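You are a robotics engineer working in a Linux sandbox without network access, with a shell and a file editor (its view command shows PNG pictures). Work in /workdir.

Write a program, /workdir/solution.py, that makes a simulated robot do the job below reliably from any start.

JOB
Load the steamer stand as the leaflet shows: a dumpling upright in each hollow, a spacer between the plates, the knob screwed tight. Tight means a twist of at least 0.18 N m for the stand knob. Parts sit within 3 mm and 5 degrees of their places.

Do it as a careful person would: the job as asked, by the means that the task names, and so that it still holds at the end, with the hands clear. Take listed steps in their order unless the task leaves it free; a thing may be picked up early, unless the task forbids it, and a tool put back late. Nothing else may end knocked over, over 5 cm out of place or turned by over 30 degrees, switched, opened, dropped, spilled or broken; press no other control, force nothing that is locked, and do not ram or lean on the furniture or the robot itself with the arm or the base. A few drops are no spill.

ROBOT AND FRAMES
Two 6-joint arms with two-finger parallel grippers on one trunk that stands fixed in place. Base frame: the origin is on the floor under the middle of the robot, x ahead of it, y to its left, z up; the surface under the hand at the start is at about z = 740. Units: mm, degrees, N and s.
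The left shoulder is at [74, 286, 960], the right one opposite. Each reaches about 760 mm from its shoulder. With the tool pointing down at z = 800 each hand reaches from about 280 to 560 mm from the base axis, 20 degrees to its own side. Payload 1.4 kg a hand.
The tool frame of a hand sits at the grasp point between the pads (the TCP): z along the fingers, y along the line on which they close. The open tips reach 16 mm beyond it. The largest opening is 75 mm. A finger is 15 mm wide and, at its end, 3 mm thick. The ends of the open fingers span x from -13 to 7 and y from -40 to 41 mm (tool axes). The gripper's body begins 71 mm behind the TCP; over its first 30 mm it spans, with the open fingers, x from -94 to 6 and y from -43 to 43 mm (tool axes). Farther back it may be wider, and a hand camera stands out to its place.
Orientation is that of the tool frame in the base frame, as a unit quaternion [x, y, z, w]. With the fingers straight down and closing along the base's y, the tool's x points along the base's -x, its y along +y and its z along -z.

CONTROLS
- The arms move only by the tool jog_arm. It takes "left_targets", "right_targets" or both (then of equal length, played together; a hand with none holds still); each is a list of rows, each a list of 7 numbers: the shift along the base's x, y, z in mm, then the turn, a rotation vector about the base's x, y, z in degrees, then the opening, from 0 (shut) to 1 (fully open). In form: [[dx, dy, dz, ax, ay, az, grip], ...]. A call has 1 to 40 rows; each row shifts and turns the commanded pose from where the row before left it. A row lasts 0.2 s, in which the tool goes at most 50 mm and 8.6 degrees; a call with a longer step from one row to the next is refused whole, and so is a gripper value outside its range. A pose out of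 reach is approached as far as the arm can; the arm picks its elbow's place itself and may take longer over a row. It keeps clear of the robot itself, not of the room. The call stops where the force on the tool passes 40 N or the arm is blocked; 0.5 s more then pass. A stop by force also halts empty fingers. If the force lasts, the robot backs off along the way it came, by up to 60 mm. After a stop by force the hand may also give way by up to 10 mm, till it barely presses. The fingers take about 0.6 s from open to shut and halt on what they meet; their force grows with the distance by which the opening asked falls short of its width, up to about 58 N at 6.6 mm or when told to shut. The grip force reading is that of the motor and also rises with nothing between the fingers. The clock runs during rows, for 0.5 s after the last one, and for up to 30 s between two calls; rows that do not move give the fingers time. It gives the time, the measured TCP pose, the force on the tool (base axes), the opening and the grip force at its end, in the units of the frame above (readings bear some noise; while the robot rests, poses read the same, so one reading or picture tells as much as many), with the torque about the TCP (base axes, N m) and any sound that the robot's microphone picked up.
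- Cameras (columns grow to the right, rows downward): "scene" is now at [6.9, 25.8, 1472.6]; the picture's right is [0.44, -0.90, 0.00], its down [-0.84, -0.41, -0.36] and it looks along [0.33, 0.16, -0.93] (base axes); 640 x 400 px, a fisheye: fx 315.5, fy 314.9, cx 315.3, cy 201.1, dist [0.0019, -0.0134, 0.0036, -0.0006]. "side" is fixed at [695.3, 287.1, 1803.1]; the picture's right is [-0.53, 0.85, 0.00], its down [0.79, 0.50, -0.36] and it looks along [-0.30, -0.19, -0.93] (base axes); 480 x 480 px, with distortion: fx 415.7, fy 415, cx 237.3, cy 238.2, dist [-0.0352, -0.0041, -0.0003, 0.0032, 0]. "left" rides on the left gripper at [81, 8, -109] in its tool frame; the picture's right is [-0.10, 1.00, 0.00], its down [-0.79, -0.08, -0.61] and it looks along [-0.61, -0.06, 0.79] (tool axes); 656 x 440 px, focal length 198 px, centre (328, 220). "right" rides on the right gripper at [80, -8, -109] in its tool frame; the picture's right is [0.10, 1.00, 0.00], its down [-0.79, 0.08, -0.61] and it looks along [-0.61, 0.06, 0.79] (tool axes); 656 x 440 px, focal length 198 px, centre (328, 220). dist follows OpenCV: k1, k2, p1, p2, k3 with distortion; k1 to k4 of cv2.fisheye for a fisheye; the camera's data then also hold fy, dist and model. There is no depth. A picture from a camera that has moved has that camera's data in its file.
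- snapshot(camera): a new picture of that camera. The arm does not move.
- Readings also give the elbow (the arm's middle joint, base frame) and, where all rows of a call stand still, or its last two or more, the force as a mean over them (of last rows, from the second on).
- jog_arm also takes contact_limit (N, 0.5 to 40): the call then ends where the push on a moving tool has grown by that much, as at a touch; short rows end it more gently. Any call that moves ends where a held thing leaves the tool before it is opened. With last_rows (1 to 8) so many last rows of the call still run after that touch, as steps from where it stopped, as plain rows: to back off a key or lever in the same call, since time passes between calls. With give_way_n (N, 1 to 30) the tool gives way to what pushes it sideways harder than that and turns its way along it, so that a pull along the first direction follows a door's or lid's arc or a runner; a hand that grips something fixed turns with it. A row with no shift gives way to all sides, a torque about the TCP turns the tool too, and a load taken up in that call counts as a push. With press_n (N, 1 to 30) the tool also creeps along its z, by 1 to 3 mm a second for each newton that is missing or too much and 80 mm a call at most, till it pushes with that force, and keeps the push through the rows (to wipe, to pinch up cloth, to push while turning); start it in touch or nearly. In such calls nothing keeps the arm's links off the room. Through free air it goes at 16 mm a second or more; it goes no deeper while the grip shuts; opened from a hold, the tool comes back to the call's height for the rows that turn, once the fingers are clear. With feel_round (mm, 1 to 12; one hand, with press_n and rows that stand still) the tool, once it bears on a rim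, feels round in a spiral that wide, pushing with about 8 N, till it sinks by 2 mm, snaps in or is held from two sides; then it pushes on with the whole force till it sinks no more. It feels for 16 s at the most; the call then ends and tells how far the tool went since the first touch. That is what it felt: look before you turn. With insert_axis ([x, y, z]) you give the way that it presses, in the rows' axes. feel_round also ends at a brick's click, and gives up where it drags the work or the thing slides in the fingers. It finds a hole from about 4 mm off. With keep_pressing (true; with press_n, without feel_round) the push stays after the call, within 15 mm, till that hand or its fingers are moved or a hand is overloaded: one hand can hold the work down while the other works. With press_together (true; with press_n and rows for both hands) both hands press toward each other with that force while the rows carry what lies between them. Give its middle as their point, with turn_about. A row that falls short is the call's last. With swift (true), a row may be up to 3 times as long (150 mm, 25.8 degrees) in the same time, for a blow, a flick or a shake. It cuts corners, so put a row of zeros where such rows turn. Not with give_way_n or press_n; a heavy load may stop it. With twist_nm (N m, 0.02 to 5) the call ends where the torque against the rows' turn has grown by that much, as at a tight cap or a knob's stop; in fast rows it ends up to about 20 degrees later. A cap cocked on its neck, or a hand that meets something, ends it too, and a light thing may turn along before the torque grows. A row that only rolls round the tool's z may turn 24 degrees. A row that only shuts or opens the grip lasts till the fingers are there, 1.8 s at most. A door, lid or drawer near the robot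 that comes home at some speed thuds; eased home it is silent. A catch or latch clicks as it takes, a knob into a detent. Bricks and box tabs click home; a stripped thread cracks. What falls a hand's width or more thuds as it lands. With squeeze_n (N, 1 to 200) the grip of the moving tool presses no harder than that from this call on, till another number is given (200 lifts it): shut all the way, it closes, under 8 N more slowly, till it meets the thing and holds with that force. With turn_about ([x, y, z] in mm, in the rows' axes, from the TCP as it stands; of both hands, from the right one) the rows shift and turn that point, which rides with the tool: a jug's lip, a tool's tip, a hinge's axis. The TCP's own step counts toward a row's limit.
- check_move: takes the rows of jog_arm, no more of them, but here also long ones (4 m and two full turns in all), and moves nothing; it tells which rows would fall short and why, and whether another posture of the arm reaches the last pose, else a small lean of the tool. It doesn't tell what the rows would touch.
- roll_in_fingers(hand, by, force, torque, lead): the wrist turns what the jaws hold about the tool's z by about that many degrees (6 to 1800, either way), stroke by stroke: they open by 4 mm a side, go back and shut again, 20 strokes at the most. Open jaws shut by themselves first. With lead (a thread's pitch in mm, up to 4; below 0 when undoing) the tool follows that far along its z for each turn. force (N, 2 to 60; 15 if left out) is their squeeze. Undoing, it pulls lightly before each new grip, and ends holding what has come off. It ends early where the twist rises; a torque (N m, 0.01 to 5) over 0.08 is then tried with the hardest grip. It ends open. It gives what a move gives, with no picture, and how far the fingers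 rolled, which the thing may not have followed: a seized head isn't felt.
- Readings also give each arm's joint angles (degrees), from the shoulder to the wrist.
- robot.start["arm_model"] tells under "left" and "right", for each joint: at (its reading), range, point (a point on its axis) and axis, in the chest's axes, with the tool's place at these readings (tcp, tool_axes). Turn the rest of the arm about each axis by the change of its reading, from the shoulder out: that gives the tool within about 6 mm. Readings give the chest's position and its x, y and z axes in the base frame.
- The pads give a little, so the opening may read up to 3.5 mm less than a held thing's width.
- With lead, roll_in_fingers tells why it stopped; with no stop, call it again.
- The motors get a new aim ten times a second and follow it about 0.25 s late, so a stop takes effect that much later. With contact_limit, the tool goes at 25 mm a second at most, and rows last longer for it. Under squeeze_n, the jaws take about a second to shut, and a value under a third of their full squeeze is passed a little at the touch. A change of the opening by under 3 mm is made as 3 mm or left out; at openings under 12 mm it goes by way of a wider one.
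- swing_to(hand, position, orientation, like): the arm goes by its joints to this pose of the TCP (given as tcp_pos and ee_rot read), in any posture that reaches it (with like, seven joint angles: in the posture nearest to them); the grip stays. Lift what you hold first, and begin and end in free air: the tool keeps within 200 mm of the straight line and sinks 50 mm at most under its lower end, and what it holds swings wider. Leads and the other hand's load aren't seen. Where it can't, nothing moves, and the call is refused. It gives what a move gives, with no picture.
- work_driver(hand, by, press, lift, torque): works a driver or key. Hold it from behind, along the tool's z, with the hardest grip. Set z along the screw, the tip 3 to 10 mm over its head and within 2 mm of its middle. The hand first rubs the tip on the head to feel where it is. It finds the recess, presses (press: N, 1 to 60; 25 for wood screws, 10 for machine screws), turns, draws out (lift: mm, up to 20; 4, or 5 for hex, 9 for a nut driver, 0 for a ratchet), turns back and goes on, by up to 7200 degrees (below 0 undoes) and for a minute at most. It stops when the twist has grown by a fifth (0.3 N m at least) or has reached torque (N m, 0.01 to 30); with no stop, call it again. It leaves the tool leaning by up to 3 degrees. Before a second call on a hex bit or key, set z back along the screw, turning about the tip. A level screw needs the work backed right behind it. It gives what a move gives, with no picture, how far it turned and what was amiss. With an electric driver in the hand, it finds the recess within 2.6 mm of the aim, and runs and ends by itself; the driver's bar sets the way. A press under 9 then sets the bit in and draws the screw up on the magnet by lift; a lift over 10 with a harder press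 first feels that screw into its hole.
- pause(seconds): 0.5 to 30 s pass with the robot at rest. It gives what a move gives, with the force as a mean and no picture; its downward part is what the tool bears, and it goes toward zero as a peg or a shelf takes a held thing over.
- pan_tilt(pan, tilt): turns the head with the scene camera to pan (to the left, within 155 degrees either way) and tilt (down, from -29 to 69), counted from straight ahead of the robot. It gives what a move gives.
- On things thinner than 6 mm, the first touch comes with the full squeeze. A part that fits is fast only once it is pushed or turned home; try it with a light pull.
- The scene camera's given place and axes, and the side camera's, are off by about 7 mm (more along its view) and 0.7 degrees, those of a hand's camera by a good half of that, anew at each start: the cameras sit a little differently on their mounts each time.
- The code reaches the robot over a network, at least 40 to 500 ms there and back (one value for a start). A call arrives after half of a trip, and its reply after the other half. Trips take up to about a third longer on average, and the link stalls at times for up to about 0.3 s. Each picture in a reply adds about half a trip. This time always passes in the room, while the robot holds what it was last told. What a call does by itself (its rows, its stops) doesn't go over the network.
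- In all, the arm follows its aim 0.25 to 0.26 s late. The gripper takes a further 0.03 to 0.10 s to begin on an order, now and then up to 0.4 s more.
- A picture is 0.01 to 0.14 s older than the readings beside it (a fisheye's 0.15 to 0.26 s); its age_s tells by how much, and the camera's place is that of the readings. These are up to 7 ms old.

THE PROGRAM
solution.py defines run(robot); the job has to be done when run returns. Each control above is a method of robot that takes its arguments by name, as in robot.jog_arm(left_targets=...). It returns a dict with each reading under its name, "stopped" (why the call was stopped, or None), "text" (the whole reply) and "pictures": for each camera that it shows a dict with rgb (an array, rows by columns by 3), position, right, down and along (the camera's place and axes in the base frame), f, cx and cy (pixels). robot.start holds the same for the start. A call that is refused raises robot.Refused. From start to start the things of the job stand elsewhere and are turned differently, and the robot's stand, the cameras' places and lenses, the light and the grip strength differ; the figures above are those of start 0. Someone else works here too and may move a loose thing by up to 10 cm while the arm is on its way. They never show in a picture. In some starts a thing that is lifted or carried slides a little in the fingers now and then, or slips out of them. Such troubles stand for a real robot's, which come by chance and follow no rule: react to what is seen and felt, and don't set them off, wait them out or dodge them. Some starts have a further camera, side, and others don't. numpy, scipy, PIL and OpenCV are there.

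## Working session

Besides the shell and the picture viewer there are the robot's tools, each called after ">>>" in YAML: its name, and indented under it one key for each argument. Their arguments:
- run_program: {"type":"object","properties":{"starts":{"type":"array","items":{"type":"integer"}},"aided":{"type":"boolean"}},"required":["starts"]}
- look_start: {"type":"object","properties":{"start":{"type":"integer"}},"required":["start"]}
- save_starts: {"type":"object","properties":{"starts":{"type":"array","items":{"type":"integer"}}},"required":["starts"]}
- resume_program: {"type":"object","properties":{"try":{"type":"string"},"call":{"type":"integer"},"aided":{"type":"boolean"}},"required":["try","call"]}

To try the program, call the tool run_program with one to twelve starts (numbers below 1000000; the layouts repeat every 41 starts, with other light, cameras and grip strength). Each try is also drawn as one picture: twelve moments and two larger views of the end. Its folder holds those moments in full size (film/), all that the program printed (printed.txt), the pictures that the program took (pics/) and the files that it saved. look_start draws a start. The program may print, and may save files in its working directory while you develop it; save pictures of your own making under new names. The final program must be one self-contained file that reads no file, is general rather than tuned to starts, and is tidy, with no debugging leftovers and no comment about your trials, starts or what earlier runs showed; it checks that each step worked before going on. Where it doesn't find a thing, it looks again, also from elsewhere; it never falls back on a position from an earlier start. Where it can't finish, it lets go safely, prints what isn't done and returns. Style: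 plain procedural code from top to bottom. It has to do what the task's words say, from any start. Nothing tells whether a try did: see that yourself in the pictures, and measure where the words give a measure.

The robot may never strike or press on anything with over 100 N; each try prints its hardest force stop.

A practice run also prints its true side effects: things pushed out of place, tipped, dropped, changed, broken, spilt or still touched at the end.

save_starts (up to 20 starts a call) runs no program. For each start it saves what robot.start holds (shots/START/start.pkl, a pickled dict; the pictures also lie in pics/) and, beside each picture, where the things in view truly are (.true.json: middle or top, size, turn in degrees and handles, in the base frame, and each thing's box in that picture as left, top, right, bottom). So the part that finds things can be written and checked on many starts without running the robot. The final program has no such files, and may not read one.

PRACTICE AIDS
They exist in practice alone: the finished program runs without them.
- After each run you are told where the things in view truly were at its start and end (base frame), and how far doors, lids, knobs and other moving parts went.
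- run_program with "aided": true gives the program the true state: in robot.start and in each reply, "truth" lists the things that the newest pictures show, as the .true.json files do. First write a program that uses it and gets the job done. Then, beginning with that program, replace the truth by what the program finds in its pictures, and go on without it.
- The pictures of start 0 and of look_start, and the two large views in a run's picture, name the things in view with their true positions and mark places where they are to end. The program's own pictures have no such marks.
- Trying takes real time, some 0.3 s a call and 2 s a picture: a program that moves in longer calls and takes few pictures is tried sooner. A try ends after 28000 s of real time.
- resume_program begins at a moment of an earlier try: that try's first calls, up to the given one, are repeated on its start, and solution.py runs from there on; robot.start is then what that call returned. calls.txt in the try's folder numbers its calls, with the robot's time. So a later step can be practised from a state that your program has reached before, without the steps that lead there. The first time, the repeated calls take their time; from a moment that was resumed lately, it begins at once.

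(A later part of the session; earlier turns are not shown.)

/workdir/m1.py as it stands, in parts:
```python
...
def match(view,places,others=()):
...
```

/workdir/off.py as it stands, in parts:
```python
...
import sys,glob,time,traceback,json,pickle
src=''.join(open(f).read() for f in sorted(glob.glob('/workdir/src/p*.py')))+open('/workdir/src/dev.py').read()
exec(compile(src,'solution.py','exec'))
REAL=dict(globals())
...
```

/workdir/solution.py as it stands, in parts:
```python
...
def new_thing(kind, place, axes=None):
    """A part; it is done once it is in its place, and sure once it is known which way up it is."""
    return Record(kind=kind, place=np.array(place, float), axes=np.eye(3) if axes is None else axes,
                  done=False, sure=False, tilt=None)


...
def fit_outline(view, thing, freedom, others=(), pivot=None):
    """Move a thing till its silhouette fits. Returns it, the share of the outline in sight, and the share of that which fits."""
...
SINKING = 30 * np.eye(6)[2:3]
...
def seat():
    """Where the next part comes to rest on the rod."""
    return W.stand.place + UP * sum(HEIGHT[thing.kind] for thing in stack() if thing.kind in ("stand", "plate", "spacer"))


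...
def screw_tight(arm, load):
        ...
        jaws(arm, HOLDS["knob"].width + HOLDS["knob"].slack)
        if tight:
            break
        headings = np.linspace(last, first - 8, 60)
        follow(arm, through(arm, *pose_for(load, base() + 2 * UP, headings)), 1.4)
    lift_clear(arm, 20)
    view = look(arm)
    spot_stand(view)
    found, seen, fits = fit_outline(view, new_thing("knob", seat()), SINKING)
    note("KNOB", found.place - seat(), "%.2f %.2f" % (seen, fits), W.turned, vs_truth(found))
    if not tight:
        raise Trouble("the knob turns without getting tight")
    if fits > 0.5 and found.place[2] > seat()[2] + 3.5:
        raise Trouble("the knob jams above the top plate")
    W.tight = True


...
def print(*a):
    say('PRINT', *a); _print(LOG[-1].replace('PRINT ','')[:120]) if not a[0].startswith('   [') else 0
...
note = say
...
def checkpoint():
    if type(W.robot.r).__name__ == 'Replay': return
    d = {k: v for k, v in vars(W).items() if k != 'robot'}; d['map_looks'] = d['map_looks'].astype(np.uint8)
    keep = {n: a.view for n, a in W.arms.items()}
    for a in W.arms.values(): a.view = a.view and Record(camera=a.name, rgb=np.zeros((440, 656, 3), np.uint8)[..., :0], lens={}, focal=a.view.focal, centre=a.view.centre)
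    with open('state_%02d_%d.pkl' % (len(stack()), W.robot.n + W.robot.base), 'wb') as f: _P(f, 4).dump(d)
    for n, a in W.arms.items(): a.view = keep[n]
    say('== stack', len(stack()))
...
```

```bash
cd /workdir; sed -n 1,330p src/p7_job.py
```

```text
# ---------------------------------------------------------------- planning a transfer

def ways_to_put(kind, base, rise):
    """Every arm and hold that can lower such a part onto base, with the cost of each heading."""
    ways, solids = [], [thing for thing in obstacles() if thing not in astray()]
    for arm in W.arms.values():
        for rank, tilt in enumerate(tilt for tilt in HOLDS[kind].tilts if tilt <= 45):
            load = ideal_load(kind, tilt)
            costs = heading_costs(arm, load, base, rise, HOLDS[kind].slack / 2, solids) + HOLDS[kind].reluctance * rank
            if np.isfinite(costs.min()):
                ways.append(Record(arm=arm, load=load, costs=costs))
    return ways


def ways_to_screw():
    """Every arm and hold that gives the knob long strokes; it is put on where a stroke begins."""
    ways = []
    for arm in W.arms.values():
        for rank, tilt in enumerate(HOLDS["knob"].tilts[:3]):
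            load = ideal_load("knob", tilt)
            first, last = stroke_range(arm, load)
            if first - last > 80:
                costs = np.where(abs(wrap(HEADINGS - first + 10)) <= 5, 1200 / (first - last) + 0.2 * rank, np.inf)
                ways.append(Record(arm=arm, load=load, costs=costs))
    return ways


def best_transfer(thing, ways, yaw=None):
    """The cheapest way that can also pick the thing up, with the heading for that; or None."""
    best = None
    for way in sorted(ways, key=lambda way: way.costs.min()):
        if best and way.costs.min() + 3.8 > best.cost:
            break
        spin = 0 if yaw is None else wrap(yaw - yaw_of(thing), 90)
        picks = heading_costs(way.arm, way.load, thing.place, HOVER, HOLDS[thing.kind].slack, obstacles(thing), HEADINGS - spin)
        total = picks[:, None] + way.costs + abs(wrap(HEADINGS[:, None] - HEADINGS)) / 400
        if yaw is not None:  # a plate has to end at that yaw, and sits fast in the jaws only by two of its hub's eight flats
            total += 3 * ramp(abs(wrap(HEADINGS[:, None] - yaw - 22.5, 45)), 4, 10)
            total[(HEADINGS[:, None] - HEADINGS) % 90 != 0] = np.inf
        if np.isfinite(total.min()) and (best is None or total.min() < best.cost):
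            best = Record(**vars(way), cost=total.min(), thing=thing, pick=HEADINGS[np.argmin(total.min(1))] - spin)
    return best


def best_heading(arm, base, rise, yaw=None):
    """The handiest heading for lowering the part that is held onto base."""
    headings = HEADINGS
    if yaw is not None:
        headings = yaw - yaw_of(in_room(arm.load, pose_for(arm.load, base, 0.0))) + np.arange(0, 360, 90)
    now = bearing(tool_pose(arm)[1][:, 1]) - 90
    costs = heading_costs(arm, arm.load, base, rise, HOLDS[arm.load.kind].slack / 2, obstacles(), headings)
    if not np.isfinite(costs.min()):
        raise Trouble(f"the {arm.load.kind} cannot be put in its place as it is held")
    return headings[np.argmin(costs + abs(wrap(headings - now)) / 400)]


def nearest_arm(place):
    return min(W.arms.values(), key=lambda arm: length((place - arm.foot)[:2]))


def reach_to(thing):
    return length((waist_of(thing) - nearest_arm(thing.place).foot)[:2])


def reach_costs(arm, load, bases):
    """How awkward it is for the joints alone to take a part from each of these places."""
    headings = bearing(bases - arm.foot)[:, None] + np.arange(-90, 91, 30)
    places, axes = pose_for(load, bases[:, None], headings)
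    spare = np.minimum(*(spare_angle(arm, motor_angles(arm, places + up * UP, axes)) for up in (0, HOVER))).max(1)
    return np.where(spare > 3, 60 / np.clip(spare, 3, 25), np.inf)


def free_places(thing):
    """Where a part could be put, and what speaks against each place; dumplings belong on the leaf."""
    step = 2 if thing.kind == "stand" else 4
    places = PLAN[::step, ::step].reshape(-1, 3)
    on_leaf = plan_value(W.room_on_leaf, places) * (thing.kind == "dumpling")
    room = np.maximum(plan_value(W.room_on_table, places), on_leaf) - RADIUS[thing.kind]
    for other in obstacles(thing):
        radii = sum(RADIUS["plate" if kind == "stand" else kind] for kind in (thing.kind, other.kind))
        room = np.minimum(room, length((places - other.place)[:, :2]) - radii)
    costs = 2.5 * ramp(room, 40, 12) + 12 * (on_leaf <= 0) * (thing.kind == "dumpling")
    return (places + 4 * UP * (on_leaf > 0)[:, None])[room > 10], costs[room > 10]


def bases_at(places, load):
    """Where a load's base is as it touches down at these places."""
    return places if load.tilt is None else places - UP * (CLOUDS[load.kind] @ (attitude(0, load.tilt) @ load.axes)[2]).min()


def best_put(arm, load, thing, places, costs, then=None):
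    """The cheapest of the most promising places, as cost, base and heading. A hold that has to work there next is given as load and turn."""
    best, bases, costs = (np.inf, None, None), bases_at(places, load), costs.copy()
    for _ in range(24):
        n = np.argmin(costs)
        if not costs[n] + 3.8 < best[0]:
            break
        puts = sum(heading_costs(arm, hold, bases[n], HOVER, HOLDS[thing.kind].slack, obstacles(thing), HEADINGS + turned)
                   for hold, turned in [(load, 0)] + ([then] if then else []))
        best = min(best, (costs[n] + puts.min(), bases[n], HEADINGS[np.argmin(puts)]), key=lambda option: option[0])
        costs[length(places - places[n]) < (20 if np.isfinite(puts.min()) else 35)] = np.inf
    return best


def ways_to_pick(thing):
    """Every arm and hold that can take an upright part, with the best heading and its cost."""
    ways = []
    for arm, (rank, tilt) in product(W.arms.values(), enumerate(HOLDS[thing.kind].tilts)):
        load, headings = ideal_load(thing.kind, tilt), bearing(thing.place - arm.foot) + HEADINGS / (4 if tilt > 50 else 1)
        costs = heading_costs(arm, load, thing.place, HOVER, HOLDS[thing.kind].slack, obstacles(thing), headings)
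        if np.isfinite(costs.min()):
            reluctance = 0.3 * HOLDS[thing.kind].reluctance * rank + stretch_of(thing.kind, tilt)
            ways.append((arm, load, headings[np.argmin(costs)], costs.min() + reluctance))
    return ways


def shift_thing(thing, places, wishes):
    """Move a loose part to one of these places; wishes gives the cost of each. Says whether there was a way."""
    options = [(wishes + reach_costs(arm, load, places) + cost, arm, load, pick) for arm, load, pick, cost in ways_to_pick(thing)]
    best = None
    for costs, arm, load, pick in sorted(options, key=lambda option: option[0].min()):
        if best is None or costs.min() + 3.8 < best[0]:
            cost, place, put = best_put(arm, load, thing, places, costs)
            if np.isfinite(cost) and (best is None or cost < best[0]):
                best = cost, arm, load, pick, place, put
    if best is None:
        return False
    _, arm, load, pick, place, put = best
    note("SHIFT", thing.kind, thing.place, "->", place, arm.name, "tilt %.0f" % tilt_of(load), pick, put, "cost %.1f" % best[0])
    if hover_over(arm, thing, load, pick):
        take(arm, thing, load, pick)
        put_down(arm, place, put)
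    return True


def set_aside(arm):
    """Put what the hand holds down on a free place nearby."""
    places, cramped = free_places(arm.load.thing)
    costs = cramped + reach_costs(arm, arm.load, bases_at(places, arm.load)) + length(places - tool_pose(arm)[0]) / 150
    cost, base, heading = best_put(arm, arm.load, arm.load.thing, places, costs)
    if not np.isfinite(cost):
        raise Trouble(f"there is no place to put the {arm.load.kind} down")
    arm.load.thing.sure = False
    put_down(arm, base, heading)


def ways_to_pitch(thing):
    """For each arm and each tilt that it may end with, the best hold on a fallen part; the cheapest first.

    Jaws that come askew turn a hard part till it lies square between them; a spacer also end to end.
    """
    askew = wrap(HEADINGS, 90 if thing.kind == "spacer" else 180) * (20 < lean_of(thing) < 160)
    picks, ways = bearing(thing.axes[:, 2]) + HEADINGS, {}
    tilts = PITCHES + {"dumpling": (), "spacer": (54, 57), "knob": (54, 57)}[thing.kind]
    for arm, first, depth in product(W.arms.values(), tilts, (7, 3.5)):
        centred = fallen_load(thing, 0, first, depth)
        centred.place = waist_of(centred)
        costs = heading_costs(arm, centred, waist_of(thing), HOVER, HOLDS[thing.kind].slack, obstacles(thing), picks)
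        for n in np.flatnonzero(np.isfinite(costs) & (abs(askew) <= 30)):
            spin = askew[n] * (thing.kind != "dumpling")
            load = fallen_load(thing, picks[n] - spin, first, depth)
            for last in PITCHES if first in PITCHES else (50,):
                left = lean_of(in_room(load, (0, attitude(0, last))))
                left = min(left, 180 - left) if thing.kind == "spacer" else left
                cost = costs[n] + abs(askew[n]) / 15 + 7 / depth + max(left, 10) / 6 + 8 * (left > SMALL[thing.kind]) + abs(last - first) / 60
                if (arm.name, last) not in ways or cost < ways[arm.name, last].cost:
                    ways[arm.name, last] = Record(arm=arm, load=load, pick=picks[n], spin=spin, last=last, left=left, cost=cost)
    return sorted(ways.values(), key=lambda way: way.cost)


def set_upright(thing):
    """Pitch a fallen part up till it can right itself, or lay it down so that the hand can do that next. Says whether there was a way."""
    places, cramped = free_places(thing)
    for way in ways_to_pitch(thing):
        pitched = Record(**{**vars(way.load), "tilt": way.last})
        laid = in_room(pitched, (0, attitude(0, way.last)))
        further = bearing(laid.axes[:, 2]) + 180
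        then = (fallen_load(laid, further, max(PITCHES)), further) if way.left > SMALL[thing.kind] else None
        costs = cramped / 2 + reach_costs(way.arm, pitched, bases_at(places, pitched)) + length(places - thing.place) / 150
        cost, base, heading = best_put(way.arm, pitched, thing, places, costs, then)
        if np.isfinite(cost):
            note("UPRIGHT", thing.kind, thing.place, "%d %d" % (lean_of(thing), bearing(thing.axes[:, 2])), "->", base, way.arm.name, "pick %d" % way.pick, way.spin, way.load.tilt, way.last, "left %d" % way.left, heading, "cost %.1f %.1f" % (way.cost, cost))
            if hover_over(way.arm, thing, way.load, way.pick):
                squared = moved(thing, np.r_[np.zeros(5), way.spin], waist_of(thing))
                thing.place, thing.axes = squared.place, squared.axes
                take(way.arm, thing, way.load, way.pick)
                way.arm.load.tilt = way.last
                put_down(way.arm, bases_at(at_height(base, support_height(thing.kind, base)), way.arm.load), heading)
            return True
    return False


def bring_nearer(thing, ways):
    """Stand a part where one of these ways can pick it up. Says whether there was a way."""
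    places, cramped = free_places(thing)
    wishes = np.min([np.minimum(reach_costs(way.arm, way.load, places), length(places - way.arm.foot) / 10) + way.costs.min() for way in ways], 0)
    away = length(places - thing.place)
    return shift_thing(thing, places, wishes + cramped + away / 300 + 99 * (away < 30))


def clear_round(thing):
    """Move a loose neighbour away that keeps the hands from a part. Says whether there is one that can be moved."""
    def graspable_without(others):
        things, W.things = W.things, [each for each in W.things if each not in others]
        found = ways_to_pitch(thing) if fallen(thing) else ways_to_pick(thing)
        W.things = things
        return bool(found)

    near = [other for other in obstacles(thing) if not other.done and length(other.place - thing.place) < 160 + RADIUS[other.kind]]
    if near and graspable_without(near):
        for other in sorted(near, key=lambda other: (not graspable_without([other]), length(other.place - thing.place))):
            places, cramped = free_places(other)
            wishes = cramped + 20 * ramp(length(places - thing.place) - RADIUS[other.kind], 200, 80) + length(places - other.place) / 150
            if set_upright(other) if fallen(other) else shift_thing(other, places, wishes):
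                return True
    return False


def fetch(kind, ways, yaw=None):
    """Pick up the handiest part of a kind, after bringing one within reach if need be. Returns the arm."""
    for arm in W.arms.values():
        if arm.load and arm.load.kind == kind and arm.load.tilt is None:
            if any(way.arm is arm and abs(tilt_of(way.load) - tilt_of(arm.load)) < 8 for way in ways):
                make_room_for(arm)
                return arm
        if arm.load:
            set_aside(arm)
    if not ways:
        raise Trouble(f"neither arm can put the {kind} in its place")
    for _ in range(10):
        if any(set_upright(thing) for thing in loose(kind) if fallen(thing)):
            continue
        things = sorted((thing for thing in loose(kind) if not fallen(thing)), key=lambda thing: length(thing.place - W.stand.place))
        plans = [plan for plan in (best_transfer(thing, ways, yaw) for thing in things[:4]) if plan]
        plan = min(plans, key=lambda plan: plan.cost + things.index(plan.thing) / 2, default=None)
        awkward = plan is None or plan.cost > min(way.costs.min() for way in ways) + 16
        if awkward and any(bring_nearer(thing, ways) for thing in things):
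            continue
        if plan is None and any(clear_round(thing) for thing in loose(kind)):
            continue
        if plan is None:
            raise Trouble(f"neither arm can take the {kind}" if loose(kind) else f"no {kind} has been found")
        note("FETCH", kind, plan.thing.place, plan.arm.name, "tilt %.0f" % tilt_of(plan.load), "pick %.0f" % plan.pick, "cost %.1f" % plan.cost)
        if hover_over(plan.arm, plan.thing, plan.load, plan.pick):
            take(plan.arm, plan.thing, plan.load, plan.pick)
            return plan.arm
    raise Trouble(f"no {kind} could be brought within reach")


# ---------------------------------------------------------------- the steps of the job

def stand_cost(places):
    near, far = np.sort([length((places - arm.foot)[..., :2]) for arm in W.arms.values()], 0)
    return np.maximum(near - 365, 0) / 5 + np.maximum(310 - near, 0) / 5 + np.maximum(far - 400, 0) / 40


def place_stand():
    """Move the stand to where the arms can work from above its rod."""
    if "stand" in missing():
        raise Trouble("the stand has not been found")
    empty_hands()
    places, cramped = free_places(W.stand)
    wishes = stand_cost(places) + cramped + length(places - W.stand.place) / 100
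    W.stand_moves += 1
    if stand_cost(W.stand.place) < wishes.min() + 1 + W.stand_moves:
        W.stand.done = True
    elif not (shift_thing(W.stand, places, wishes) or clear_round(W.stand)):
        raise Trouble("neither arm can move the stand")


def gather():
    """Bring a part nearer that takes a stretched arm, while the stack is not yet in that arm's way."""
    empty_hands()
    for thing in sorted(obstacles(), key=reach_to):
        way = Record(arm=nearest_arm(W.stand.place), load=ideal_load(thing.kind, 0), costs=np.zeros(1))
        if reach_to(thing) > 640 and not fallen(thing) and (bring_nearer(thing, [way]) or clear_round(thing)):
            return
    W.gathered = True


def add_plate():
    yaw = yaw_of(stack("plate")[0]) if stack("plate") else bearing(W.stand.place - nearest_arm(W.stand.place).foot)
    rise = (rod_top() - seat())[2] + 22
    arm = fetch("plate", ways_to_put("plate", seat(), rise), yaw)
    thread_on(arm, best_heading(arm, seat(), rise, yaw), yaw)


def twist_of_top_plate():
    return wrap(yaw_of(stack("plate")[0]) - yaw_of(stack("plate")[-1]), 90)


def turn_plate():
    """Turn the top plate on the rod till its hollows lie over those of the first."""
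    plate, options = stack("plate")[-1], []
    rise, slack = rod_top()[2] - plate.place[2] + 22, HOLDS["plate"].slack
    solids = [thing for thing in obstacles(plate) if thing.kind != "spacer" or not thing.done]
    for arm, tilt in product(W.arms.values(), HOLDS["plate"].tilts[:6]):
        load = ideal_load("plate", tilt)
        costs = heading_costs(arm, load, plate.place, rise, slack, solids) + reach_costs(arm, load, plate.place[None])
        options.append((costs.min() + abs(tilt) / 20, arm, load, HEADINGS[np.argmin(costs)]))
    cost, arm, load, heading = min(options, key=lambda option: option[0])
    if not np.isfinite(cost):
        raise Trouble("neither arm can turn the top plate")
    note("TURN", twist_of_top_plate(), arm.name, tilt_of(load), heading, cost)
    make_room_for(arm)
    jaws(arm, HOLDS["plate"].width + slack)
    travel(arm, *pose_for(load, plate.place + rise * UP, heading))
    spot_stand(look(arm))
    twist = twist_of_top_plate()
    glide(arm, *pose_for(load, plate.place + 14 * UP, heading))
    come_down(arm, *pose_for(load, plate.place, heading), (2.5, 2.2), load.place)
    jaws(arm, 0, HOLDS["plate"].squeeze)
    glide(arm, *pose_for(load, plate.place + UP, heading + twist), 0.2, False)
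    spin_about_rod(top_layer(), twist)
    jaws(arm, HOLDS["plate"].width + slack / 2)
    leave_rod(arm)


def add_spacer():
    rise = (rod_top() - seat())[2] + 22
    arm = fetch("spacer", ways_to_put("spacer", seat(), rise))
    thread_on(arm, best_heading(arm, seat(), rise))


def add_dumpling():
    number = empty_hollows()[0]
    arm = fetch("dumpling", ways_to_put("dumpling", hollows()[number], HOVER))
    nest(arm, number, best_heading(arm, hollows()[number], HOVER))
```

```bash
cd /workdir; sed -n 331,600p src/p7_job.py; cat src/dev.py ex4.py
```

```text
def add_knob():
    arm = fetch("knob", ways_to_screw())
    onto_rod(arm, stroke_range(arm, arm.load)[0])
    knob = arm.load.thing
    knob.place, knob.done, W.turned = seat() + THREAD_LENGTH * UP, True, 0.0
    screw_tight(arm, ideal_load("knob", tilt_of(arm.load)))


def tighten_knob():
    """Take up the screwing again with the knob already on the rod."""
    way = min(ways_to_screw(), key=lambda way: way.costs.min(), default=None)
    if way is None:
        raise Trouble("neither arm can turn the knob")
    make_room_for(way.arm)
    jaws(way.arm, HOLDS["knob"].width + HOLDS["knob"].slack)
    place, axes = pose_for(way.load, stack("knob")[0].place, stroke_range(way.arm, way.load)[0])
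    travel(way.arm, place + 30 * UP, axes)
    screw_tight(way.arm, way.load)


def next_kind():
    """The kind of part that the leaflet asks for next; None once all are on."""
    plates, spacers = len(stack("plate")), len(stack("spacer"))
    if not stack("stand"):
        return "stand"
    if plates and empty_hollows():
        return "dumpling"
    if plates < COUNT["plate"]:
        return "plate" if plates == spacers else "spacer"
    return None if stack("knob") else "knob"


def next_step():
    """What is to be done next; None when all is done."""
    if stack("plate") and not stack("knob") and abs(twist_of_top_plate()) > 3.5:
        return turn_plate
    if stack("stand") and not W.gathered:
        return gather
    steps = {"stand": place_stand, "plate": add_plate, "dumpling": add_dumpling, "spacer": add_spacer, "knob": add_knob}
    return steps[next_kind()] if next_kind() else None if W.tight else tighten_knob


# ---------------------------------------------------------------- searching and recovering

def missing():
    return [kind for kind in COUNT if sum(thing.kind == kind for thing in W.things) < COUNT[kind]]


def review(thing):
    """Look closely at a small part that has been dropped, moved or perhaps hit."""
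    view = next(views_of(waist_of(thing)), None)
    if view is None:
        W.mirages.append(lose(thing))
        raise Trouble(f"neither hand gets near the {thing.kind}")
    if thing.done:
        spot_stand(view)
    spot_or_lose(view, thing)
    thing.done = thing.done and sits_right(thing, 4.0)


def welcome(found):
    """Take in a part that a search has turned up, unless it cannot be there or a closer look shows that it is not."""
    level = support_height(found.kind, found.place)
    others = [other for other in obstacles() if other.place[2] + HEIGHT[other.kind] > level and not lies_on(other, found.kind, found.place)]
    apart = all(length((waist_of(found) - waist_of(other))[:2]) > 0.8 * (RADIUS[found.kind] + RADIUS[other.kind]) for other in others)
    mirages = sum(other.kind == found.kind and length(other.place - found.place) < 12 for other in W.mirages)
    leaflet = found.kind not in FALLEN and plan_value(W.to_leaflet, found.place) < 3
    if found.kind in missing() and apart and mirages < 3 and not leaflet and plan_value(W.on_table, found.place):
        found.sure = not W.surveyed
        W.things.append(found)
        W.stand = found if found.kind == "stand" else W.stand
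        note("found", found.kind, found.place, lean_of(found), vs_truth(found))
        if found.kind in SMALL and not found.sure:
            lost_at = W.lost_at
            with suppress(Trouble):
                review(found)
            W.lost_at = lost_at


def search_plate(view, plate):
    """Take in the small parts that lie on a plate."""
    for kind in set(missing()) & set(SMALL):
        if plate.done:
            spot_stand(view)
        else:
            spot(view, plate)
        others = in_the_way(view, kind, plate.place)
        if kind == "dumpling":
            candidates = [scan_for_dumpling(view, plate, [other for other in others if other.kind == kind])]
        else:
            candidates = [identify(view, kind, found.place, others) for found in find_shapes(view, kind, plate.place, 70, others, plate.place[2] + 7)[:2]]
        for found in candidates:
            if found and lies_on(plate, kind, found.place):
                welcome(found)


def search_view(view):
    """Take in the missing parts that a picture shows."""
    def close_to(place):
        offset = place - view.place
        return view.camera in HANDS and length(offset) < 330 and unit(offset) @ view.axes[:, 2] > 0.65

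    if next_kind() in {"plate", "spacer", "knob"} & set(missing()) and not W.stand_lost and close_to(seat()):
        if length((W.lost_at - seat())[:2]) < 30:  # it may have slipped from the fingers and down the rod
            found = on_the_rod(view, next_kind(), seat() + THREAD_LENGTH * UP * (next_kind() == "knob"))
            W.things += [found] if found else []
    for plate in stack("plate")[-1:] * (not W.stand_lost) + loose("plate"):
        if close_to(plate.place):
            search_plate(view, plate)
    for kind in missing():
        for found in find_shapes(view, kind, (450, 100), 600, obstacles() + held_things(view) if W.surveyed else ()):
            welcome(found)
    if W.stand_lost:
        top = (stack("plate") or [W.stand])[-1]
        others = [thing for thing in obstacles() if not thing.done] + held_things(view)
        for found in find_shapes(view, top.kind, top.place, 130, others, top.place[2])[:1]:
            shift = found.place - top.place
            for thing in stack():
                thing.place = thing.place + shift
            W.stand_lost, W.stand.done = False, top is not W.stand
            note("found the stand", shift, view.camera)


def search_views():
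    """Pictures for a search: with the hands as they are, with the head, of each plate, then from all round."""
    for arm in W.arms.values():
        if not parked(arm):
            yield look(arm)
    plates = sorted(stack("plate")[-1:] + loose("plate"), key=lambda plate: length((plate.place - W.lost_at)[:2]))
    if stack("stand") and not W.stand_lost and length((W.lost_at - seat())[:2]) < 110:
        yield from islice(views_of(seat()), 2)
    make_room_for(None)
    yield head_view(10, 55)
    for plate in plates if set(missing()) & set(SMALL) else ():
        yield from islice(views_of(plate.place + DECK * UP), 3)
    for pan in (-15, 35):
        make_room_for(None)
        yield head_view(pan, 62)
    stations = [(arm, *survey_pose(arm, *station)) for arm in W.arms.values() for station in SURVEY]
    for arm, place, axes in sorted(stations, key=lambda station: (length(station[0].foot - W.lost_at), length(station[1] - W.lost_at))):
        make_room_for(arm)
        with suppress(NoWay):
            travel(arm, place + 25 * UP, axes)
            yield look(arm)


def search():
    views = search_views()
    while (missing() or W.stand_lost) and (view := next(views, None)):
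        search_view(view)
    if W.stand_lost:
        raise Trouble("the search has not found the stand")
    for thing in obstacles():
        if thing.kind in SMALL and not thing.sure:
            review(thing)


def clear_hands():
    """After a step has failed: let go of what is in its place or has left the fingers, and lift the hands clear."""
    for arm in W.arms.values():
        if arm.load and arm.load.thing.done:
            let_go(arm, arm.load.thing.place)
        elif arm.load and not still_holds(arm):
            arm.load.thing.place = in_room(arm.load, tool_pose(arm)).place
            lose(arm.load.thing)
            arm.load, arm.bears = None, 0.0
            for thing in obstacles():
                exposed = not thing.done or (thing.kind == "dumpling" and thing.place[2] > stack("plate")[-1].place[2])
                thing.sure = thing.sure and not (exposed and length((thing.place - W.lost_at)[:2]) < 50)
        elif arm.load and arm.slips > 1:
            jaws(arm, 0, HOLDS[arm.load.kind].squeeze)
        if arm.shut and not arm.load:
            jaws(arm, min(max(arm.width + 14, 36), JAW_SPAN))
        if not parked(arm):
            lift_clear(arm, 0)


def empty_hands():
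    for arm in W.arms.values():
        if arm.load:
            set_aside(arm)


def work():
    """Take the steps in their order; after one that fails, find out how things lie and go on from there."""
    failures = in_a_row = in_vain = 0
    while in_a_row or next_step():
        checkpoint()
        try:
            if in_a_row:
                clear_hands()
                search()
                in_vain = in_vain + 1 if next_kind() in missing() and not loose(next_kind()) else 0
                if in_a_row % 2 == 0:
                    empty_hands()
            if next_step():
                next_step()()
            in_a_row = 0
        except Trouble as trouble:
            failures, in_a_row = failures + 1, in_a_row + 1
            if in_a_row > 8 or in_vain > 2 or failures > 50:
                raise
            print(f"Trying again: {trouble}.")


def wake(robot):
    vars(W).clear()
    vars(W).update(robot=robot, random=np.random.default_rng(0), arms={name: new_arm(name, robot.start) for name in HANDS},
                   gains={camera: colour_gains(picture) for camera, picture in robot.start["pictures"].items()},
                   lean=np.zeros(3), fit=np.zeros(79), sightings={name: [] for name in HANDS},
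                   map_places=np.zeros((0, 2)), map_looks=np.zeros((0, 128), np.float32), things=[], mirages=[], surveyed=False,
                   stand=None, stand_moves=0, stand_lost=False, lost_at=np.array([450, 100, TABLE]), gathered=False, turned=0.0, tight=False)


def survey():
    """Map the table and find the parts."""
    view = head_view()
    map_fixtures(view)
    search_view(view)
    W.surveyed = True
    search()


def run(robot):
    wake(robot)
    try:
        calibrate()
        survey()
        work()
        print("The steamer stand is loaded and its knob is tight.")
    except Trouble as trouble:
        left = [f"{COUNT[kind] - len(stack(kind))} x {kind}" for kind in list(COUNT)[1:] if len(stack(kind)) < COUNT[kind]]
        print(f"Giving up: {trouble}. Not done: {', '.join(left + ['tightening the knob'])}.")
    if W.surveyed:
        for wind_down in (clear_hands, empty_hands, lambda: make_room_for(None)):
            with suppress(Trouble):
                wind_down()


# ---- development only
import pickle as _pk, time as _tm, traceback as _tb
np.set_printoptions(precision=2, suppress=True, linewidth=170)
CALLS = []; VIEWS = []
class Proxy:
    def __init__(s, robot):
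        s.r = robot; s.start = robot.start; s.Refused = robot.Refused; s.truth = []; s.n = 0; s.base = 0; s.shots = 0; s.time = 0; s.last = robot.start
        CALLS.append(('start', {}, robot.start))
    def __getattr__(s, name):
        def call(**kw):
            s.n += 1
            try: r = getattr(s.r, name)(**kw)
            except s.Refused as e:
                CALLS.append((name, {**kw, 'why': str(e)}, 'refused')); print('   [%d] refused %s' % (s.n, e)); raise
            s.time = r.get('time', s.time); s.last = r
            if name == 'snapshot': s.truth = r.get('truth') or []
            for p in (r.get('pictures') or {}).values(): p['shot'] = s.shots; s.shots += 1
            rr = dict(r)
            if rr.get('pictures'):
                rr['pictures'] = {c: {**p, 'rgb': None} for c, p in rr['pictures'].items()}
            CALLS.append((name, kw, rr))
            extra = [l for l in r['text'].split('\n') if not l.startswith(('left_', 'right_', 'chest', 'head', 'time', 'taken', 'left joints', 'right joints'))]
            if extra: print('   [%d] %s' % (s.n, ' / '.join(extra)[:400]))
            return r
        return call
def tag(view, name):
    VIEWS.append(dict(tag=name, call=W.robot.n, camera=view.camera, place=view.place, axes=view.axes, focal=view.focal, centre=view.centre,
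        lens={k: v for k, v in view.lens.items() if k != 'rgb'}, shot=view.lens['shot'],
        tool=view_tool_pose(W.arms[view.camera], view) if view.camera in HANDS else None, width=getattr(view, 'width', None)))
    return view
LOG = []; _print = print
def say(*a):
    LOG.append(' '.join(['[%d %.0fs]' % (W.robot.n + W.robot.base, W.robot.time)] + [str(x) for x in a]))
def print(*a):
    say('PRINT', *a); _print(LOG[-1].replace('PRINT ','')[:120]) if not a[0].startswith('   [') else 0
NAMES = {'stand': 'steamer stand', 'plate': 'steamer plate', 'spacer': 'brass spacer', 'knob': 'stand knob', 'dumpling': 'rice dumpling'}
def vs_truth(thing):
    """true base minus believed base, true tilt and yaw"""
    T = [t for t in W.robot.truth if t['name'] == NAMES[thing.kind]]
    if not T: return 'T none'
    D = [np.array(t['centre']) - (20 if thing.kind == 'dumpling' else HEIGHT[thing.kind] / 2) * thing.axes[:, 2] - thing.place for t in T]
    n = np.argmin(length(np.array(D)))
    return 'T %s tilt %s' % (np.round(D[n], 1), T[n].get('tilt'))
def truth(name):
    return [np.array(t['centre']) for t in W.robot.start.get('truth', []) if t['name'] == name]
def dev_run(robot, body):
    t = _tm.time(); c = _tm.process_time()
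    try: body(Proxy(robot))
    except Exception: LOG.append(_tb.format_exc()); _print(_tb.format_exc()[-500:])
    finally:
        if type(robot).__name__ != 'Replay':
            _pk.dump(CALLS, open('calls.pkl', 'wb')); _pk.dump(VIEWS, open('views.pkl', 'wb'))
            open('log.txt', 'w').write('\n'.join(LOG) + '\n')
        _print('real %.0f cpu %.0f' % (_tm.time() - t, _tm.process_time() - c))
_look = look
def look(arm):
    import inspect
    return tag(_look(arm), inspect.stack()[1].function)
note = say
def miss_of(arm, place, axes):
    p, a = tool_pose(arm); return np.r_[p - place, turn_of(a @ axes.T)]
class _P(_pk.Pickler):
    def persistent_id(s, o): return 'R' if o is Record else None
    def reducer_override(s, o):
        if isinstance(o, Record): return (Record, (), vars(o))
        return NotImplemented
class _U(_pk.Unpickler):
    def persistent_load(s, i): return Record
def checkpoint():
    if type(W.robot.r).__name__ == 'Replay': return
    d = {k: v for k, v in vars(W).items() if k != 'robot'}; d['map_looks'] = d['map_looks'].astype(np.uint8)
    keep = {n: a.view for n, a in W.arms.items()}
    for a in W.arms.values(): a.view = a.view and Record(camera=a.name, rgb=np.zeros((440, 656, 3), np.uint8)[..., :0], lens={}, focal=a.view.focal, centre=a.view.centre)
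    with open('state_%02d_%d.pkl' % (len(stack()), W.robot.n + W.robot.base), 'wb') as f: _P(f, 4).dump(d)
    for n, a in W.arms.items(): a.view = keep[n]
    say('== stack', len(stack()))
def load_state(robot, path):
    vars(W).clear(); vars(W).update(_U(open(path, 'rb')).load()); W.robot = robot; W.map_looks = W.map_looks.astype(np.float32)
    if robot is not None: robot.base = int(path.split('_')[-1][:-4])
    if robot is not None and not hasattr(W,'gains'): W.gains={c:np.ones(3,'f4') for c in ('left','right','scene')}
    W.to_leaflet=W.walls[1][0]; W.gathered=getattr(W,'gathered',len(stack())>1)
    for a in W.arms.values(): a.slips=getattr(a,'slips',0); a.time=getattr(a,'time',0)
    if not hasattr(W,'mirages'):
        W.mirages=[]
        for t in W.things: t.sure=True; t.tilt=None
        for a in W.arms.values(): a.pinch=0; a.shut=False
    for n,a in W.arms.items():
        if not hasattr(a,'bears'):
            a.bears=0.0; W.sightings[n]=[(q,w,gravity_torques(a,q)[0],p,x) for q,w,p,x in W.sightings[n]]
_head_view = head_view
def head_view(*a): return tag(_head_view(*a), 'head')
_wake = wake
def wake(robot): _wake(robot)
_run = run
def body(robot): _run(robot)
```

```bash
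cd /workdir; grep -n "note(\|checkpoint\|vs_truth\|miss_of\|print(" src/p3_calib.py src/p4_things.py src/p5_plan.py | cut -c1-220; cat src/p3_calib.py
```

```text
src/p4_things.py:273:    note("identify", kind, ['%.2f %d %d' % (m, lean_of(t), bearing(t.axes[:, 2])) for m, t in sorted(options, key=lambda o: -o[0])[:4]], options and '%.2f' % options[0][0])
src/p4_things.py:387:    note("scan %.2f" % scores.max(), free.any() and waists[free][np.argmax(scores)])


# ---------------------------------------------------------------- cameras

TABLE_RED = np.float32([110, 62, 53])


def camera_axes(picture):
    return Rotation.from_matrix(np.array([picture["right"], picture["down"], picture["along"]]).T).as_matrix()


def fisheye_radius(view, angle):
    k = view.lens["dist"]
    return angle * np.polyval([k[3], k[2], k[1], k[0], 1], angle ** 2)


def project(view, points):
    """Pixels (column, row) of points."""
    c = (points - view.place) @ view.axes
    if view.lens.get("model") == "fisheye":
        off = np.maximum(length(c[..., :2]), 1e-9)
        flat = c[..., :2] * (fisheye_radius(view, np.arctan2(off, c[..., 2])) / off)[..., None]
    else:
        flat = c[..., :2] / np.maximum(c[..., 2:], 1e-3)
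    return flat * view.focal + view.centre


def rays(view, pixels):
    """Directions in the table's frame through pixels."""
    flat = (np.asarray(pixels, float) - view.centre) / view.focal
    if view.lens.get("model") == "fisheye":
        angles = np.linspace(0, 1.45, 300)
        angle = np.interp(length(flat), fisheye_radius(view, angles), angles)
        flat = unit(flat) * np.tan(angle)[..., None]
    return unit(np.concatenate([flat, np.ones(flat.shape[:-1] + (1,))], -1)) @ view.axes.T


def on_level(view, directions, z):
    """Where rays from the camera meet the level z."""
    return view.place + directions * ((z - view.place[2]) / np.minimum(directions[..., 2], -1e-3))[..., None]


def sample(image, pixels, outside=np.nan):
    """The image's values at an array of pixels with two leading dimensions."""
    pixels = np.clip(pixels, -9, 9999).astype(np.float32)
    return cv2.remap(image, pixels[..., 0], pixels[..., 1], cv2.INTER_LINEAR,
                     borderMode=cv2.BORDER_CONSTANT, borderValue=(outside,) * 4)


def level_grid(middle, half, step, z):
    """A square of points on a level; x runs along the columns, y along the rows."""
    ticks = np.arange(-half, half + step / 2, step)
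    x, y = np.meshgrid(middle[0] + ticks, middle[1] + ticks)
    return np.dstack([x, y, np.full_like(x, z)])


def colour_gains(picture):
    """What takes a camera's colour cast out; the reddest large patch that it shows is the table."""
    pixels = cv2.GaussianBlur(picture["rgb"].astype(np.float32), (0, 0), 1.5).reshape(-1, 3)
    pixels = pixels[pixels.min(1) > 15]
    redness = pixels[:, 0] / pixels[:, 1]
    gains = TABLE_RED / np.median(pixels[redness > 0.8 * np.percentile(redness, 97)], 0)
    return gains / gains[1]


def new_view(camera):
    """Take a picture, with the camera's pose as far as the readings tell it."""
    picture = W.robot.snapshot(camera=camera)["pictures"][camera]
    view = Record(camera=camera, rgb=picture["rgb"] * W.gains[camera], lens=picture,
                  focal=np.array([picture["f"], picture.get("fy", picture["f"])]),
                  centre=np.array([picture["cx"], picture["cy"]]) - 0.5,
                  place=np.array(picture["position"], float), axes=camera_axes(picture))
    if camera in HANDS:
        arm = W.arms[camera]
        view.joints, view.width = (arm.q, arm.way, sum(gravity_torques(arm, arm.q))), arm.width
        view.place, view.axes = lens_pose(arm, arm.errors, *tool_pose(arm))
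    return view


def lens_pose(arm, errors, place, axes):
    return place + axes @ (arm.lens + errors[4, :3]), axes @ turn(errors[4, 3:]) @ arm.lens_axes


# ---------------------------------------------------------------- calibration on the table top

def table_mask(view):
    red, green, blue = np.moveaxis(cv2.GaussianBlur(view.rgb, (0, 0), 1.2) + 4, -1, 0)
    mask = (red > 1.25 * green) & (blue > 0.62 * green) & (red > 25)
    return cv2.morphologyEx(mask.astype(np.uint8), cv2.MORPH_OPEN, np.ones((3, 3)))


def find_marks(view):
    """Find marks in the table's mottle, in a picture that is first laid flat on the table."""
    height = view.place[2] - TABLE
    step = 1.25 if view.camera in HANDS else 2.0
    middle = view.place + 0.5 * height * unit(view.axes[:, 2] * [1, 1, 0])
    grid = level_grid(middle, min(2.6 * height, 320 * step), step, TABLE)
    pixels = project(view, grid)
    grey = cv2.GaussianBlur(np.log(view.rgb @ np.float32([0.5, 0.35, 0.15]) + 5), (0, 0), 0.6)
    valid = sample(cv2.erode(table_mask(view), np.ones((5, 5))).astype(np.float32), pixels, 0) > 0.99
    detail = np.minimum(length(np.gradient(pixels, axis=0)), length(np.gradient(pixels, axis=1)))
    valid = (valid & (detail > 0.35) & (length(grid - view.place) < 3.5 * height)).astype(np.float32)
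    view.mark_rays, view.mark_looks = np.zeros((0, 3)), np.zeros((0, 128), np.float32)
    if valid.sum() < 500:
        return
    flat = sample(grey, pixels, 0) * valid
    fine, coarse = (cv2.GaussianBlur(flat, (0, 0), mm / step) / (cv2.GaussianBlur(valid, (0, 0), mm / step) + 1e-6)
                    for mm in (1.0, 9.0))
    mottle = (fine - coarse) * valid
    image = np.clip(128 + 45 * mottle / (mottle[valid > 0].std() + 1e-6), 0, 255).astype(np.uint8)
    finder = cv2.SIFT_create(contrastThreshold=0.03, enable_precise_upscale=True)
    keys = finder.detect(image, cv2.erode(valid.astype(np.uint8), np.ones((9, 9))))
    keys, looks = finder.compute(image, sorted(keys, key=lambda k: -k.response * k.size)[:1500])
    if keys:
        spots = grid[0, 0] + step * np.array([[*k.pt, 0] for k in keys])
        view.mark_rays, view.mark_looks = unit(spots - view.place) @ view.axes, looks


def mark_places(view):
    return on_level(view, view.mark_rays @ view.axes.T, TABLE)[:, :2]


def match_marks(places, looks, other_places, other_looks, gate):
    """Index pairs of marks that look alike, lie within gate of each other and agree on one mapping."""
    none = np.zeros(0, int), np.zeros(0, int)
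    if len(places) < 12 or len(other_places) < 12:
        return none
    near = cKDTree(places).sparse_distance_matrix(cKDTree(other_places), gate, output_type="ndarray")
    i, j = near["i"], near["j"]
    unlike = np.concatenate([length(looks[i[k:k + 50000]] - other_looks[j[k:k + 50000]])
                             for k in range(0, len(i) + 1, 50000)])
    order = np.argsort(unlike)
    order = order[unlike[order] < 230]
    order = order[np.unique(i[order], return_index=True)[1]]
    if len(order) < 12:
        return none
    i, j = i[order], j[order]
    _, agree = cv2.findHomography(places[i], other_places[j], cv2.RANSAC, 1.5)
    agree = np.zeros(len(i), bool) if agree is None else agree.ravel() > 0
    return (i[agree], j[agree]) if agree.sum() >= 12 else none


def marks_and_slopes(view, which):
    """Where marks lie on the table, and how that changes as the camera shifts and turns."""
    directions = view.mark_rays[which] @ view.axes.T
    spots = on_level(view, directions, TABLE)
    by_shift = np.eye(3)[:2] - directions[:, :2, None] / directions[:, 2:, None] * UP
    by_turn = np.cross((spots - view.place)[:, None], by_shift) * np.pi / 180
    return spots[:, :2], np.concatenate([by_shift, by_turn], 2)


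def nudge_view(view, change):
    view.place, view.axes = view.place + change[:3], turn(change[3:]) @ view.axes


def align_views(views):
    """Adjust the cameras' poses till all pictures agree on the table's marks. Returns the linked views."""
    links = []
    for a, one in enumerate(views):
        for b, other in enumerate(views[:a]):
            i, j = match_marks(mark_places(one), one.mark_looks, mark_places(other), other.mark_looks, 75)
            if len(i) >= 20:
                links.append((a, b, i, j))
    given = [(view.place, view.axes) for view in views]
    for tolerance in (30, 30, 10, 3, 1, 1, 1, 1):
        normal, pull = np.eye(6 * len(views)) / 100, np.zeros(6 * len(views))
        for n, (view, (place, axes)) in enumerate(zip(views, given)):
            pull[6 * n:6 * n + 6] = np.r_[view.place - place, turn_of(view.axes @ axes.T)] / 100
        for a, b, i, j in links:
            (spots, slopes), (other_spots, other_slopes) = marks_and_slopes(views[a], i), marks_and_slopes(views[b], j)
            miss = spots - other_spots
            slope = np.concatenate([slopes, -other_slopes], 2)
            # Misses count relative to the cameras' height, or shrinking the scene would pay.
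            slope[:, :, [2, 8]] -= miss[:, :, None] / (views[a].place[2] + views[b].place[2] - 2 * TABLE)
            weight = 1 / (0.25 + (length(miss) / tolerance) ** 2)
            index = np.r_[6 * a:6 * a + 6, 6 * b:6 * b + 6]
            normal[np.ix_(index, index)] += np.einsum("n,nki,nkj->ij", weight, slope, slope)
            pull[index] += np.einsum("n,nki,nk->i", weight, slope, miss)
        for view, change in zip(views, -np.linalg.solve(normal, pull).reshape(-1, 6)):
            nudge_view(view, change)
    linked = {links[0][0]} if links else set()
    for _ in views:
        linked |= {n for a, b, _, _ in links if a in linked or b in linked for n in (a, b)}
    return [views[n] for n in sorted(linked)]


def reframe(place, axes, frame):
    """A camera pose after the map is shifted, turned and scaled within the table's plane."""
    pivot, rotation = np.array([400, 0, TABLE]), about(2, frame[2])
    return pivot + (place - pivot) @ rotation.T * (1 + frame[3] / 100) + [frame[0], frame[1], 0], rotation @ axes


def fit_arms(free_frame=False):
    """Fit both arms' errors to the camera poses seen so far. Returns the map's fitted frame."""
    data = {}
    for name, arm in W.arms.items():
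        q, way, torque, place, axes = (np.array(column) for column in zip(*W.sightings[name]))
        data[name] = (q, way, torque, forward(arm, q)[0], place, axes)

    def unpack(x):
        errors = {name: ERRORS[:, 0] + ERRORS[:, 1] * x[7 + 36 * n:43 + 36 * n].reshape(6, 6) for n, name in enumerate(HANDS)}
        return x[:4] * free_frame, x[4:7] * STAND_LEAN_SPREAD, errors

    def misses(x):
        frame, lean, errors = unpack(x)
        out = [x[:4] * 0.01, x[4:]]
        for name, arm in W.arms.items():
            q, way, torque, read, seen_place, seen_axes = data[name]
            place, axes, _ = forward(arm, real_angles(arm, errors[name], q, torque, way))
            rotation, shift = mounting(arm, errors[name], lean)
            out.append((place @ rotation.T + shift - read).mean(0)[:2] / 5 * free_frame)
            place, axes = lens_pose(arm, errors[name], place @ rotation.T + shift, rotation @ axes)
            seen_place, seen_axes = reframe(seen_place, seen_axes, frame)
            miss = np.c_[(seen_place - place) / 0.45, turn_of(seen_axes @ axes.transpose(0, 2, 1)) / 0.09].ravel()
            out.append(miss / (1 + (miss / 3) ** 2) ** 0.25)
        return np.concatenate(out)

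    W.fit = least_squares(misses, W.fit, method="lm", max_nfev=900 if free_frame else 170).x
    frame, W.lean, errors = unpack(W.fit)
    for name, arm in W.arms.items():
        arm.errors = errors[name]
    return frame


def remember_marks(view):
    """Add the view's marks to the map, where it has few so far."""
    places = mark_places(view)
    fresh = np.ones(len(places), bool)
    if len(W.map_places) and len(places):
        fresh = cKDTree(W.map_places).query_ball_point(places, 8, return_length=True) < 12
    W.map_places = np.vstack([W.map_places, places[fresh]])
    W.map_looks = np.vstack([W.map_looks, view.mark_looks[fresh]])


def locate_view(view, gate):
    """Correct a view's pose by the map. Returns how well the marks fix it, as mm of doubt."""
    find_marks(view)
    i, j = match_marks(mark_places(view), view.mark_looks, W.map_places, W.map_looks, gate)
    if len(i) < 15:
        return np.inf
    place, axes = view.place, view.axes
    trust = (np.array([1, 1, 1, 5, 5, 5]) / (gate / 5)) ** 2
    for tolerance in (10, 2, 0.7, 0.7):
        spots, slope = marks_and_slopes(view, i)
        miss = spots - W.map_places[j]
        weight = 1 / (0.4 + (length(miss) / tolerance) ** 2)
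        normal = np.einsum("n,nki,nkj->ij", weight, slope, slope) + np.diag(trust)
        pull = np.einsum("n,nki,nk->i", weight, slope, miss) + trust * np.r_[view.place - place, turn_of(view.axes @ axes.T)]
        nudge_view(view, -np.linalg.solve(normal, pull))
    return np.sqrt(np.trace(np.linalg.inv(normal)[:3, :3]))


def look(arm):
    """A hand camera's picture with its true pose; each one also refines the arm's calibration."""
    arm.drift = np.zeros(3)
    view = new_view(arm.name)
    doubt = locate_view(view, 12)
    if doubt == np.inf:
        doubt = locate_view(view, 100)
    if doubt < 0.6:
        remember_marks(view)
        W.sightings[arm.name].append((*view.joints, view.place, view.axes))
        del W.sightings[arm.name][len(SURVEY):-60]
        fit_arms()
    if doubt < 1.2:
        arm.drift = view_tool_pose(arm, view)[0] - tool_pose(arm)[0]
    view.tool, view.doubt, arm.view = view_tool_pose(arm, view), doubt, view
    classify(view)
    return view


def view_tool_pose(arm, view):
    axes = view.axes @ (turn(arm.errors[4, 3:]) @ arm.lens_axes).T
    return view.place - axes @ (arm.lens + arm.errors[4, :3]), axes


def swing(arm, q):
    """Move high above everything by the joints."""
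    follow(arm, np.linspace(arm.q, q, 40)[1:])


# Survey poses as bearing and distance from the arm's foot (inward positive), height, heading and tilt.
SURVEY = [(5, 330, 1000, 0, 15), (10, 400, 985, -70, 10), (25, 400, 990, -35, 25), (45, 430, 1040, -15, 35),
          (50, 330, 985, -75, -5), (40, 300, 985, 10, 0), (25, 390, 985, 80, 0), (10, 380, 1000, 50, 25),
          (-12, 380, 990, 20, 15)]


def survey_pose(arm, inward, distance, z, heading, tilt):
    way = -arm.side * inward
    return at_height(arm.foot + distance * toward(way), z), attitude(way - arm.side * heading, tilt)


def calibrate():
    """Survey the table with both hand cameras, map its marks and fit the arms' errors."""
    views = []
    for arm in W.arms.values():
        place, axes = tool_pose(arm)
        rise = motor_angles(arm, at_height(arm.foot + 0.85 * (place - arm.foot), 1030), attitude(bearing(place - arm.foot), 25))
        follow(arm, np.vstack([np.linspace(arm.q, rise, 20), np.linspace(rise, PARKED, 20)]))
    for arm in W.arms.values():
        for station in SURVEY:
            swing(arm, motor_angles(arm, *survey_pose(arm, *station)))
            views.append(new_view(arm.name))
            find_marks(views[-1])
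        swing(arm, PARKED)
    views = align_views(views)
    for view in views:
        W.sightings[view.camera].append((*view.joints, view.place, view.axes))
    if min(len(seen) for seen in W.sightings.values()) < 4:
        raise Trouble("the table's pattern could not be followed, so the arms are not calibrated")
    frame = fit_arms(free_frame=True)
    W.sightings = {name: [] for name in HANDS}
    for view in views:
        view.place, view.axes = reframe(view.place, view.axes, frame)
        W.sightings[view.camera].append((*view.joints, view.place, view.axes))
        find_marks(view)
        remember_marks(view)
```

```bash
cd /workdir; cat > final.py <<'EOF'
"""build the final solution.py from src/p*.py: strip the dev lines, then lint"""
import ast, glob, re, builtins, symtable
src = ''.join(open(f).read() for f in sorted(glob.glob('src/p*.py')))
out = []
for line in src.split('\n'):
    s = line.strip()
    if s.startswith('note(') or s == 'checkpoint()' or re.match(r'if .*: note\(', s): continue
    out.append(line)
text = '\n'.join(out)
for a, b in [('found, seen, fits = fit_outline(view, new_thing("knob", seat()), SINKING)', 'found, _, fits = fit_outline(view, new_thing("knob", seat()), SINKING)')]:
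    if a in text: text = text.replace(a, b)
text = text.rstrip() + '\n'
tree = ast.parse(text)
open('solution.py', 'w').write(text)
# lint
loads = {}
for n in ast.walk(tree):
    if isinstance(n, ast.Name) and isinstance(n.ctx, ast.Load): loads[n.id] = loads.get(n.id, 0) + 1
top = set()
for n in tree.body:
    if isinstance(n, (ast.FunctionDef, ast.ClassDef)): top.add(n.name)
    elif isinstance(n, (ast.Import, ast.ImportFrom)): top |= {(a.asname or a.name) for a in n.names}
    else: top |= {m.id for m in ast.walk(n) if isinstance(m, ast.Name) and isinstance(m.ctx, ast.Store)}
print('unused top:', sorted(t for t in top if t not in loads and t != 'run'))
def walk(tab):
    for s in tab.get_symbols():
        if s.is_global() and s.is_referenced() and s.get_name() not in top and not hasattr(builtins, s.get_name()): print('UNDEFINED', tab.get_name(), s.get_name())
    for c in tab.get_children(): walk(c)
walk(symtable.symtable(text, 's', 'exec'))
for f in [n for n in tree.body if isinstance(n, ast.FunctionDef)]:
    st = {m.id for m in ast.walk(f) if isinstance(m, ast.Name) and isinstance(m.ctx, ast.Store)} | {a.arg for a in f.args.args}
    ld = {m.id for m in ast.walk(f) if isinstance(m, ast.Name) and isinstance(m.ctx, ast.Load)}
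    if st - ld - {'_'}: print('unused in', f.name, st - ld - {'_'})
at_st = {m.attr for m in ast.walk(tree) if isinstance(m, ast.Attribute) and isinstance(m.ctx, ast.Store)}
at_st |= {k.arg for m in ast.walk(tree) if isinstance(m, ast.Call) and (getattr(m.func, 'id', '') == 'Record' or getattr(m.func, 'attr', '') == 'update') for k in m.keywords if k.arg}
at_ld = {m.attr for m in ast.walk(tree) if isinstance(m, ast.Attribute) and isinstance(m.ctx, ast.Load)}
print('attrs never read:', at_st - at_ld)
print(len(text.split('\n')), 'lines; longest', max(map(len, text.split('\n'))), 'over 130:', sum(len(l) > 130 for l in text.split('\n')))
EOF
python3 final.py 2>&1 | tail -20
```

```text
unused top: ['_', 'rays']
unused in calibrate {'axes'}
attrs never read: set()
2518 lines; longest 154 over 130: 28
```

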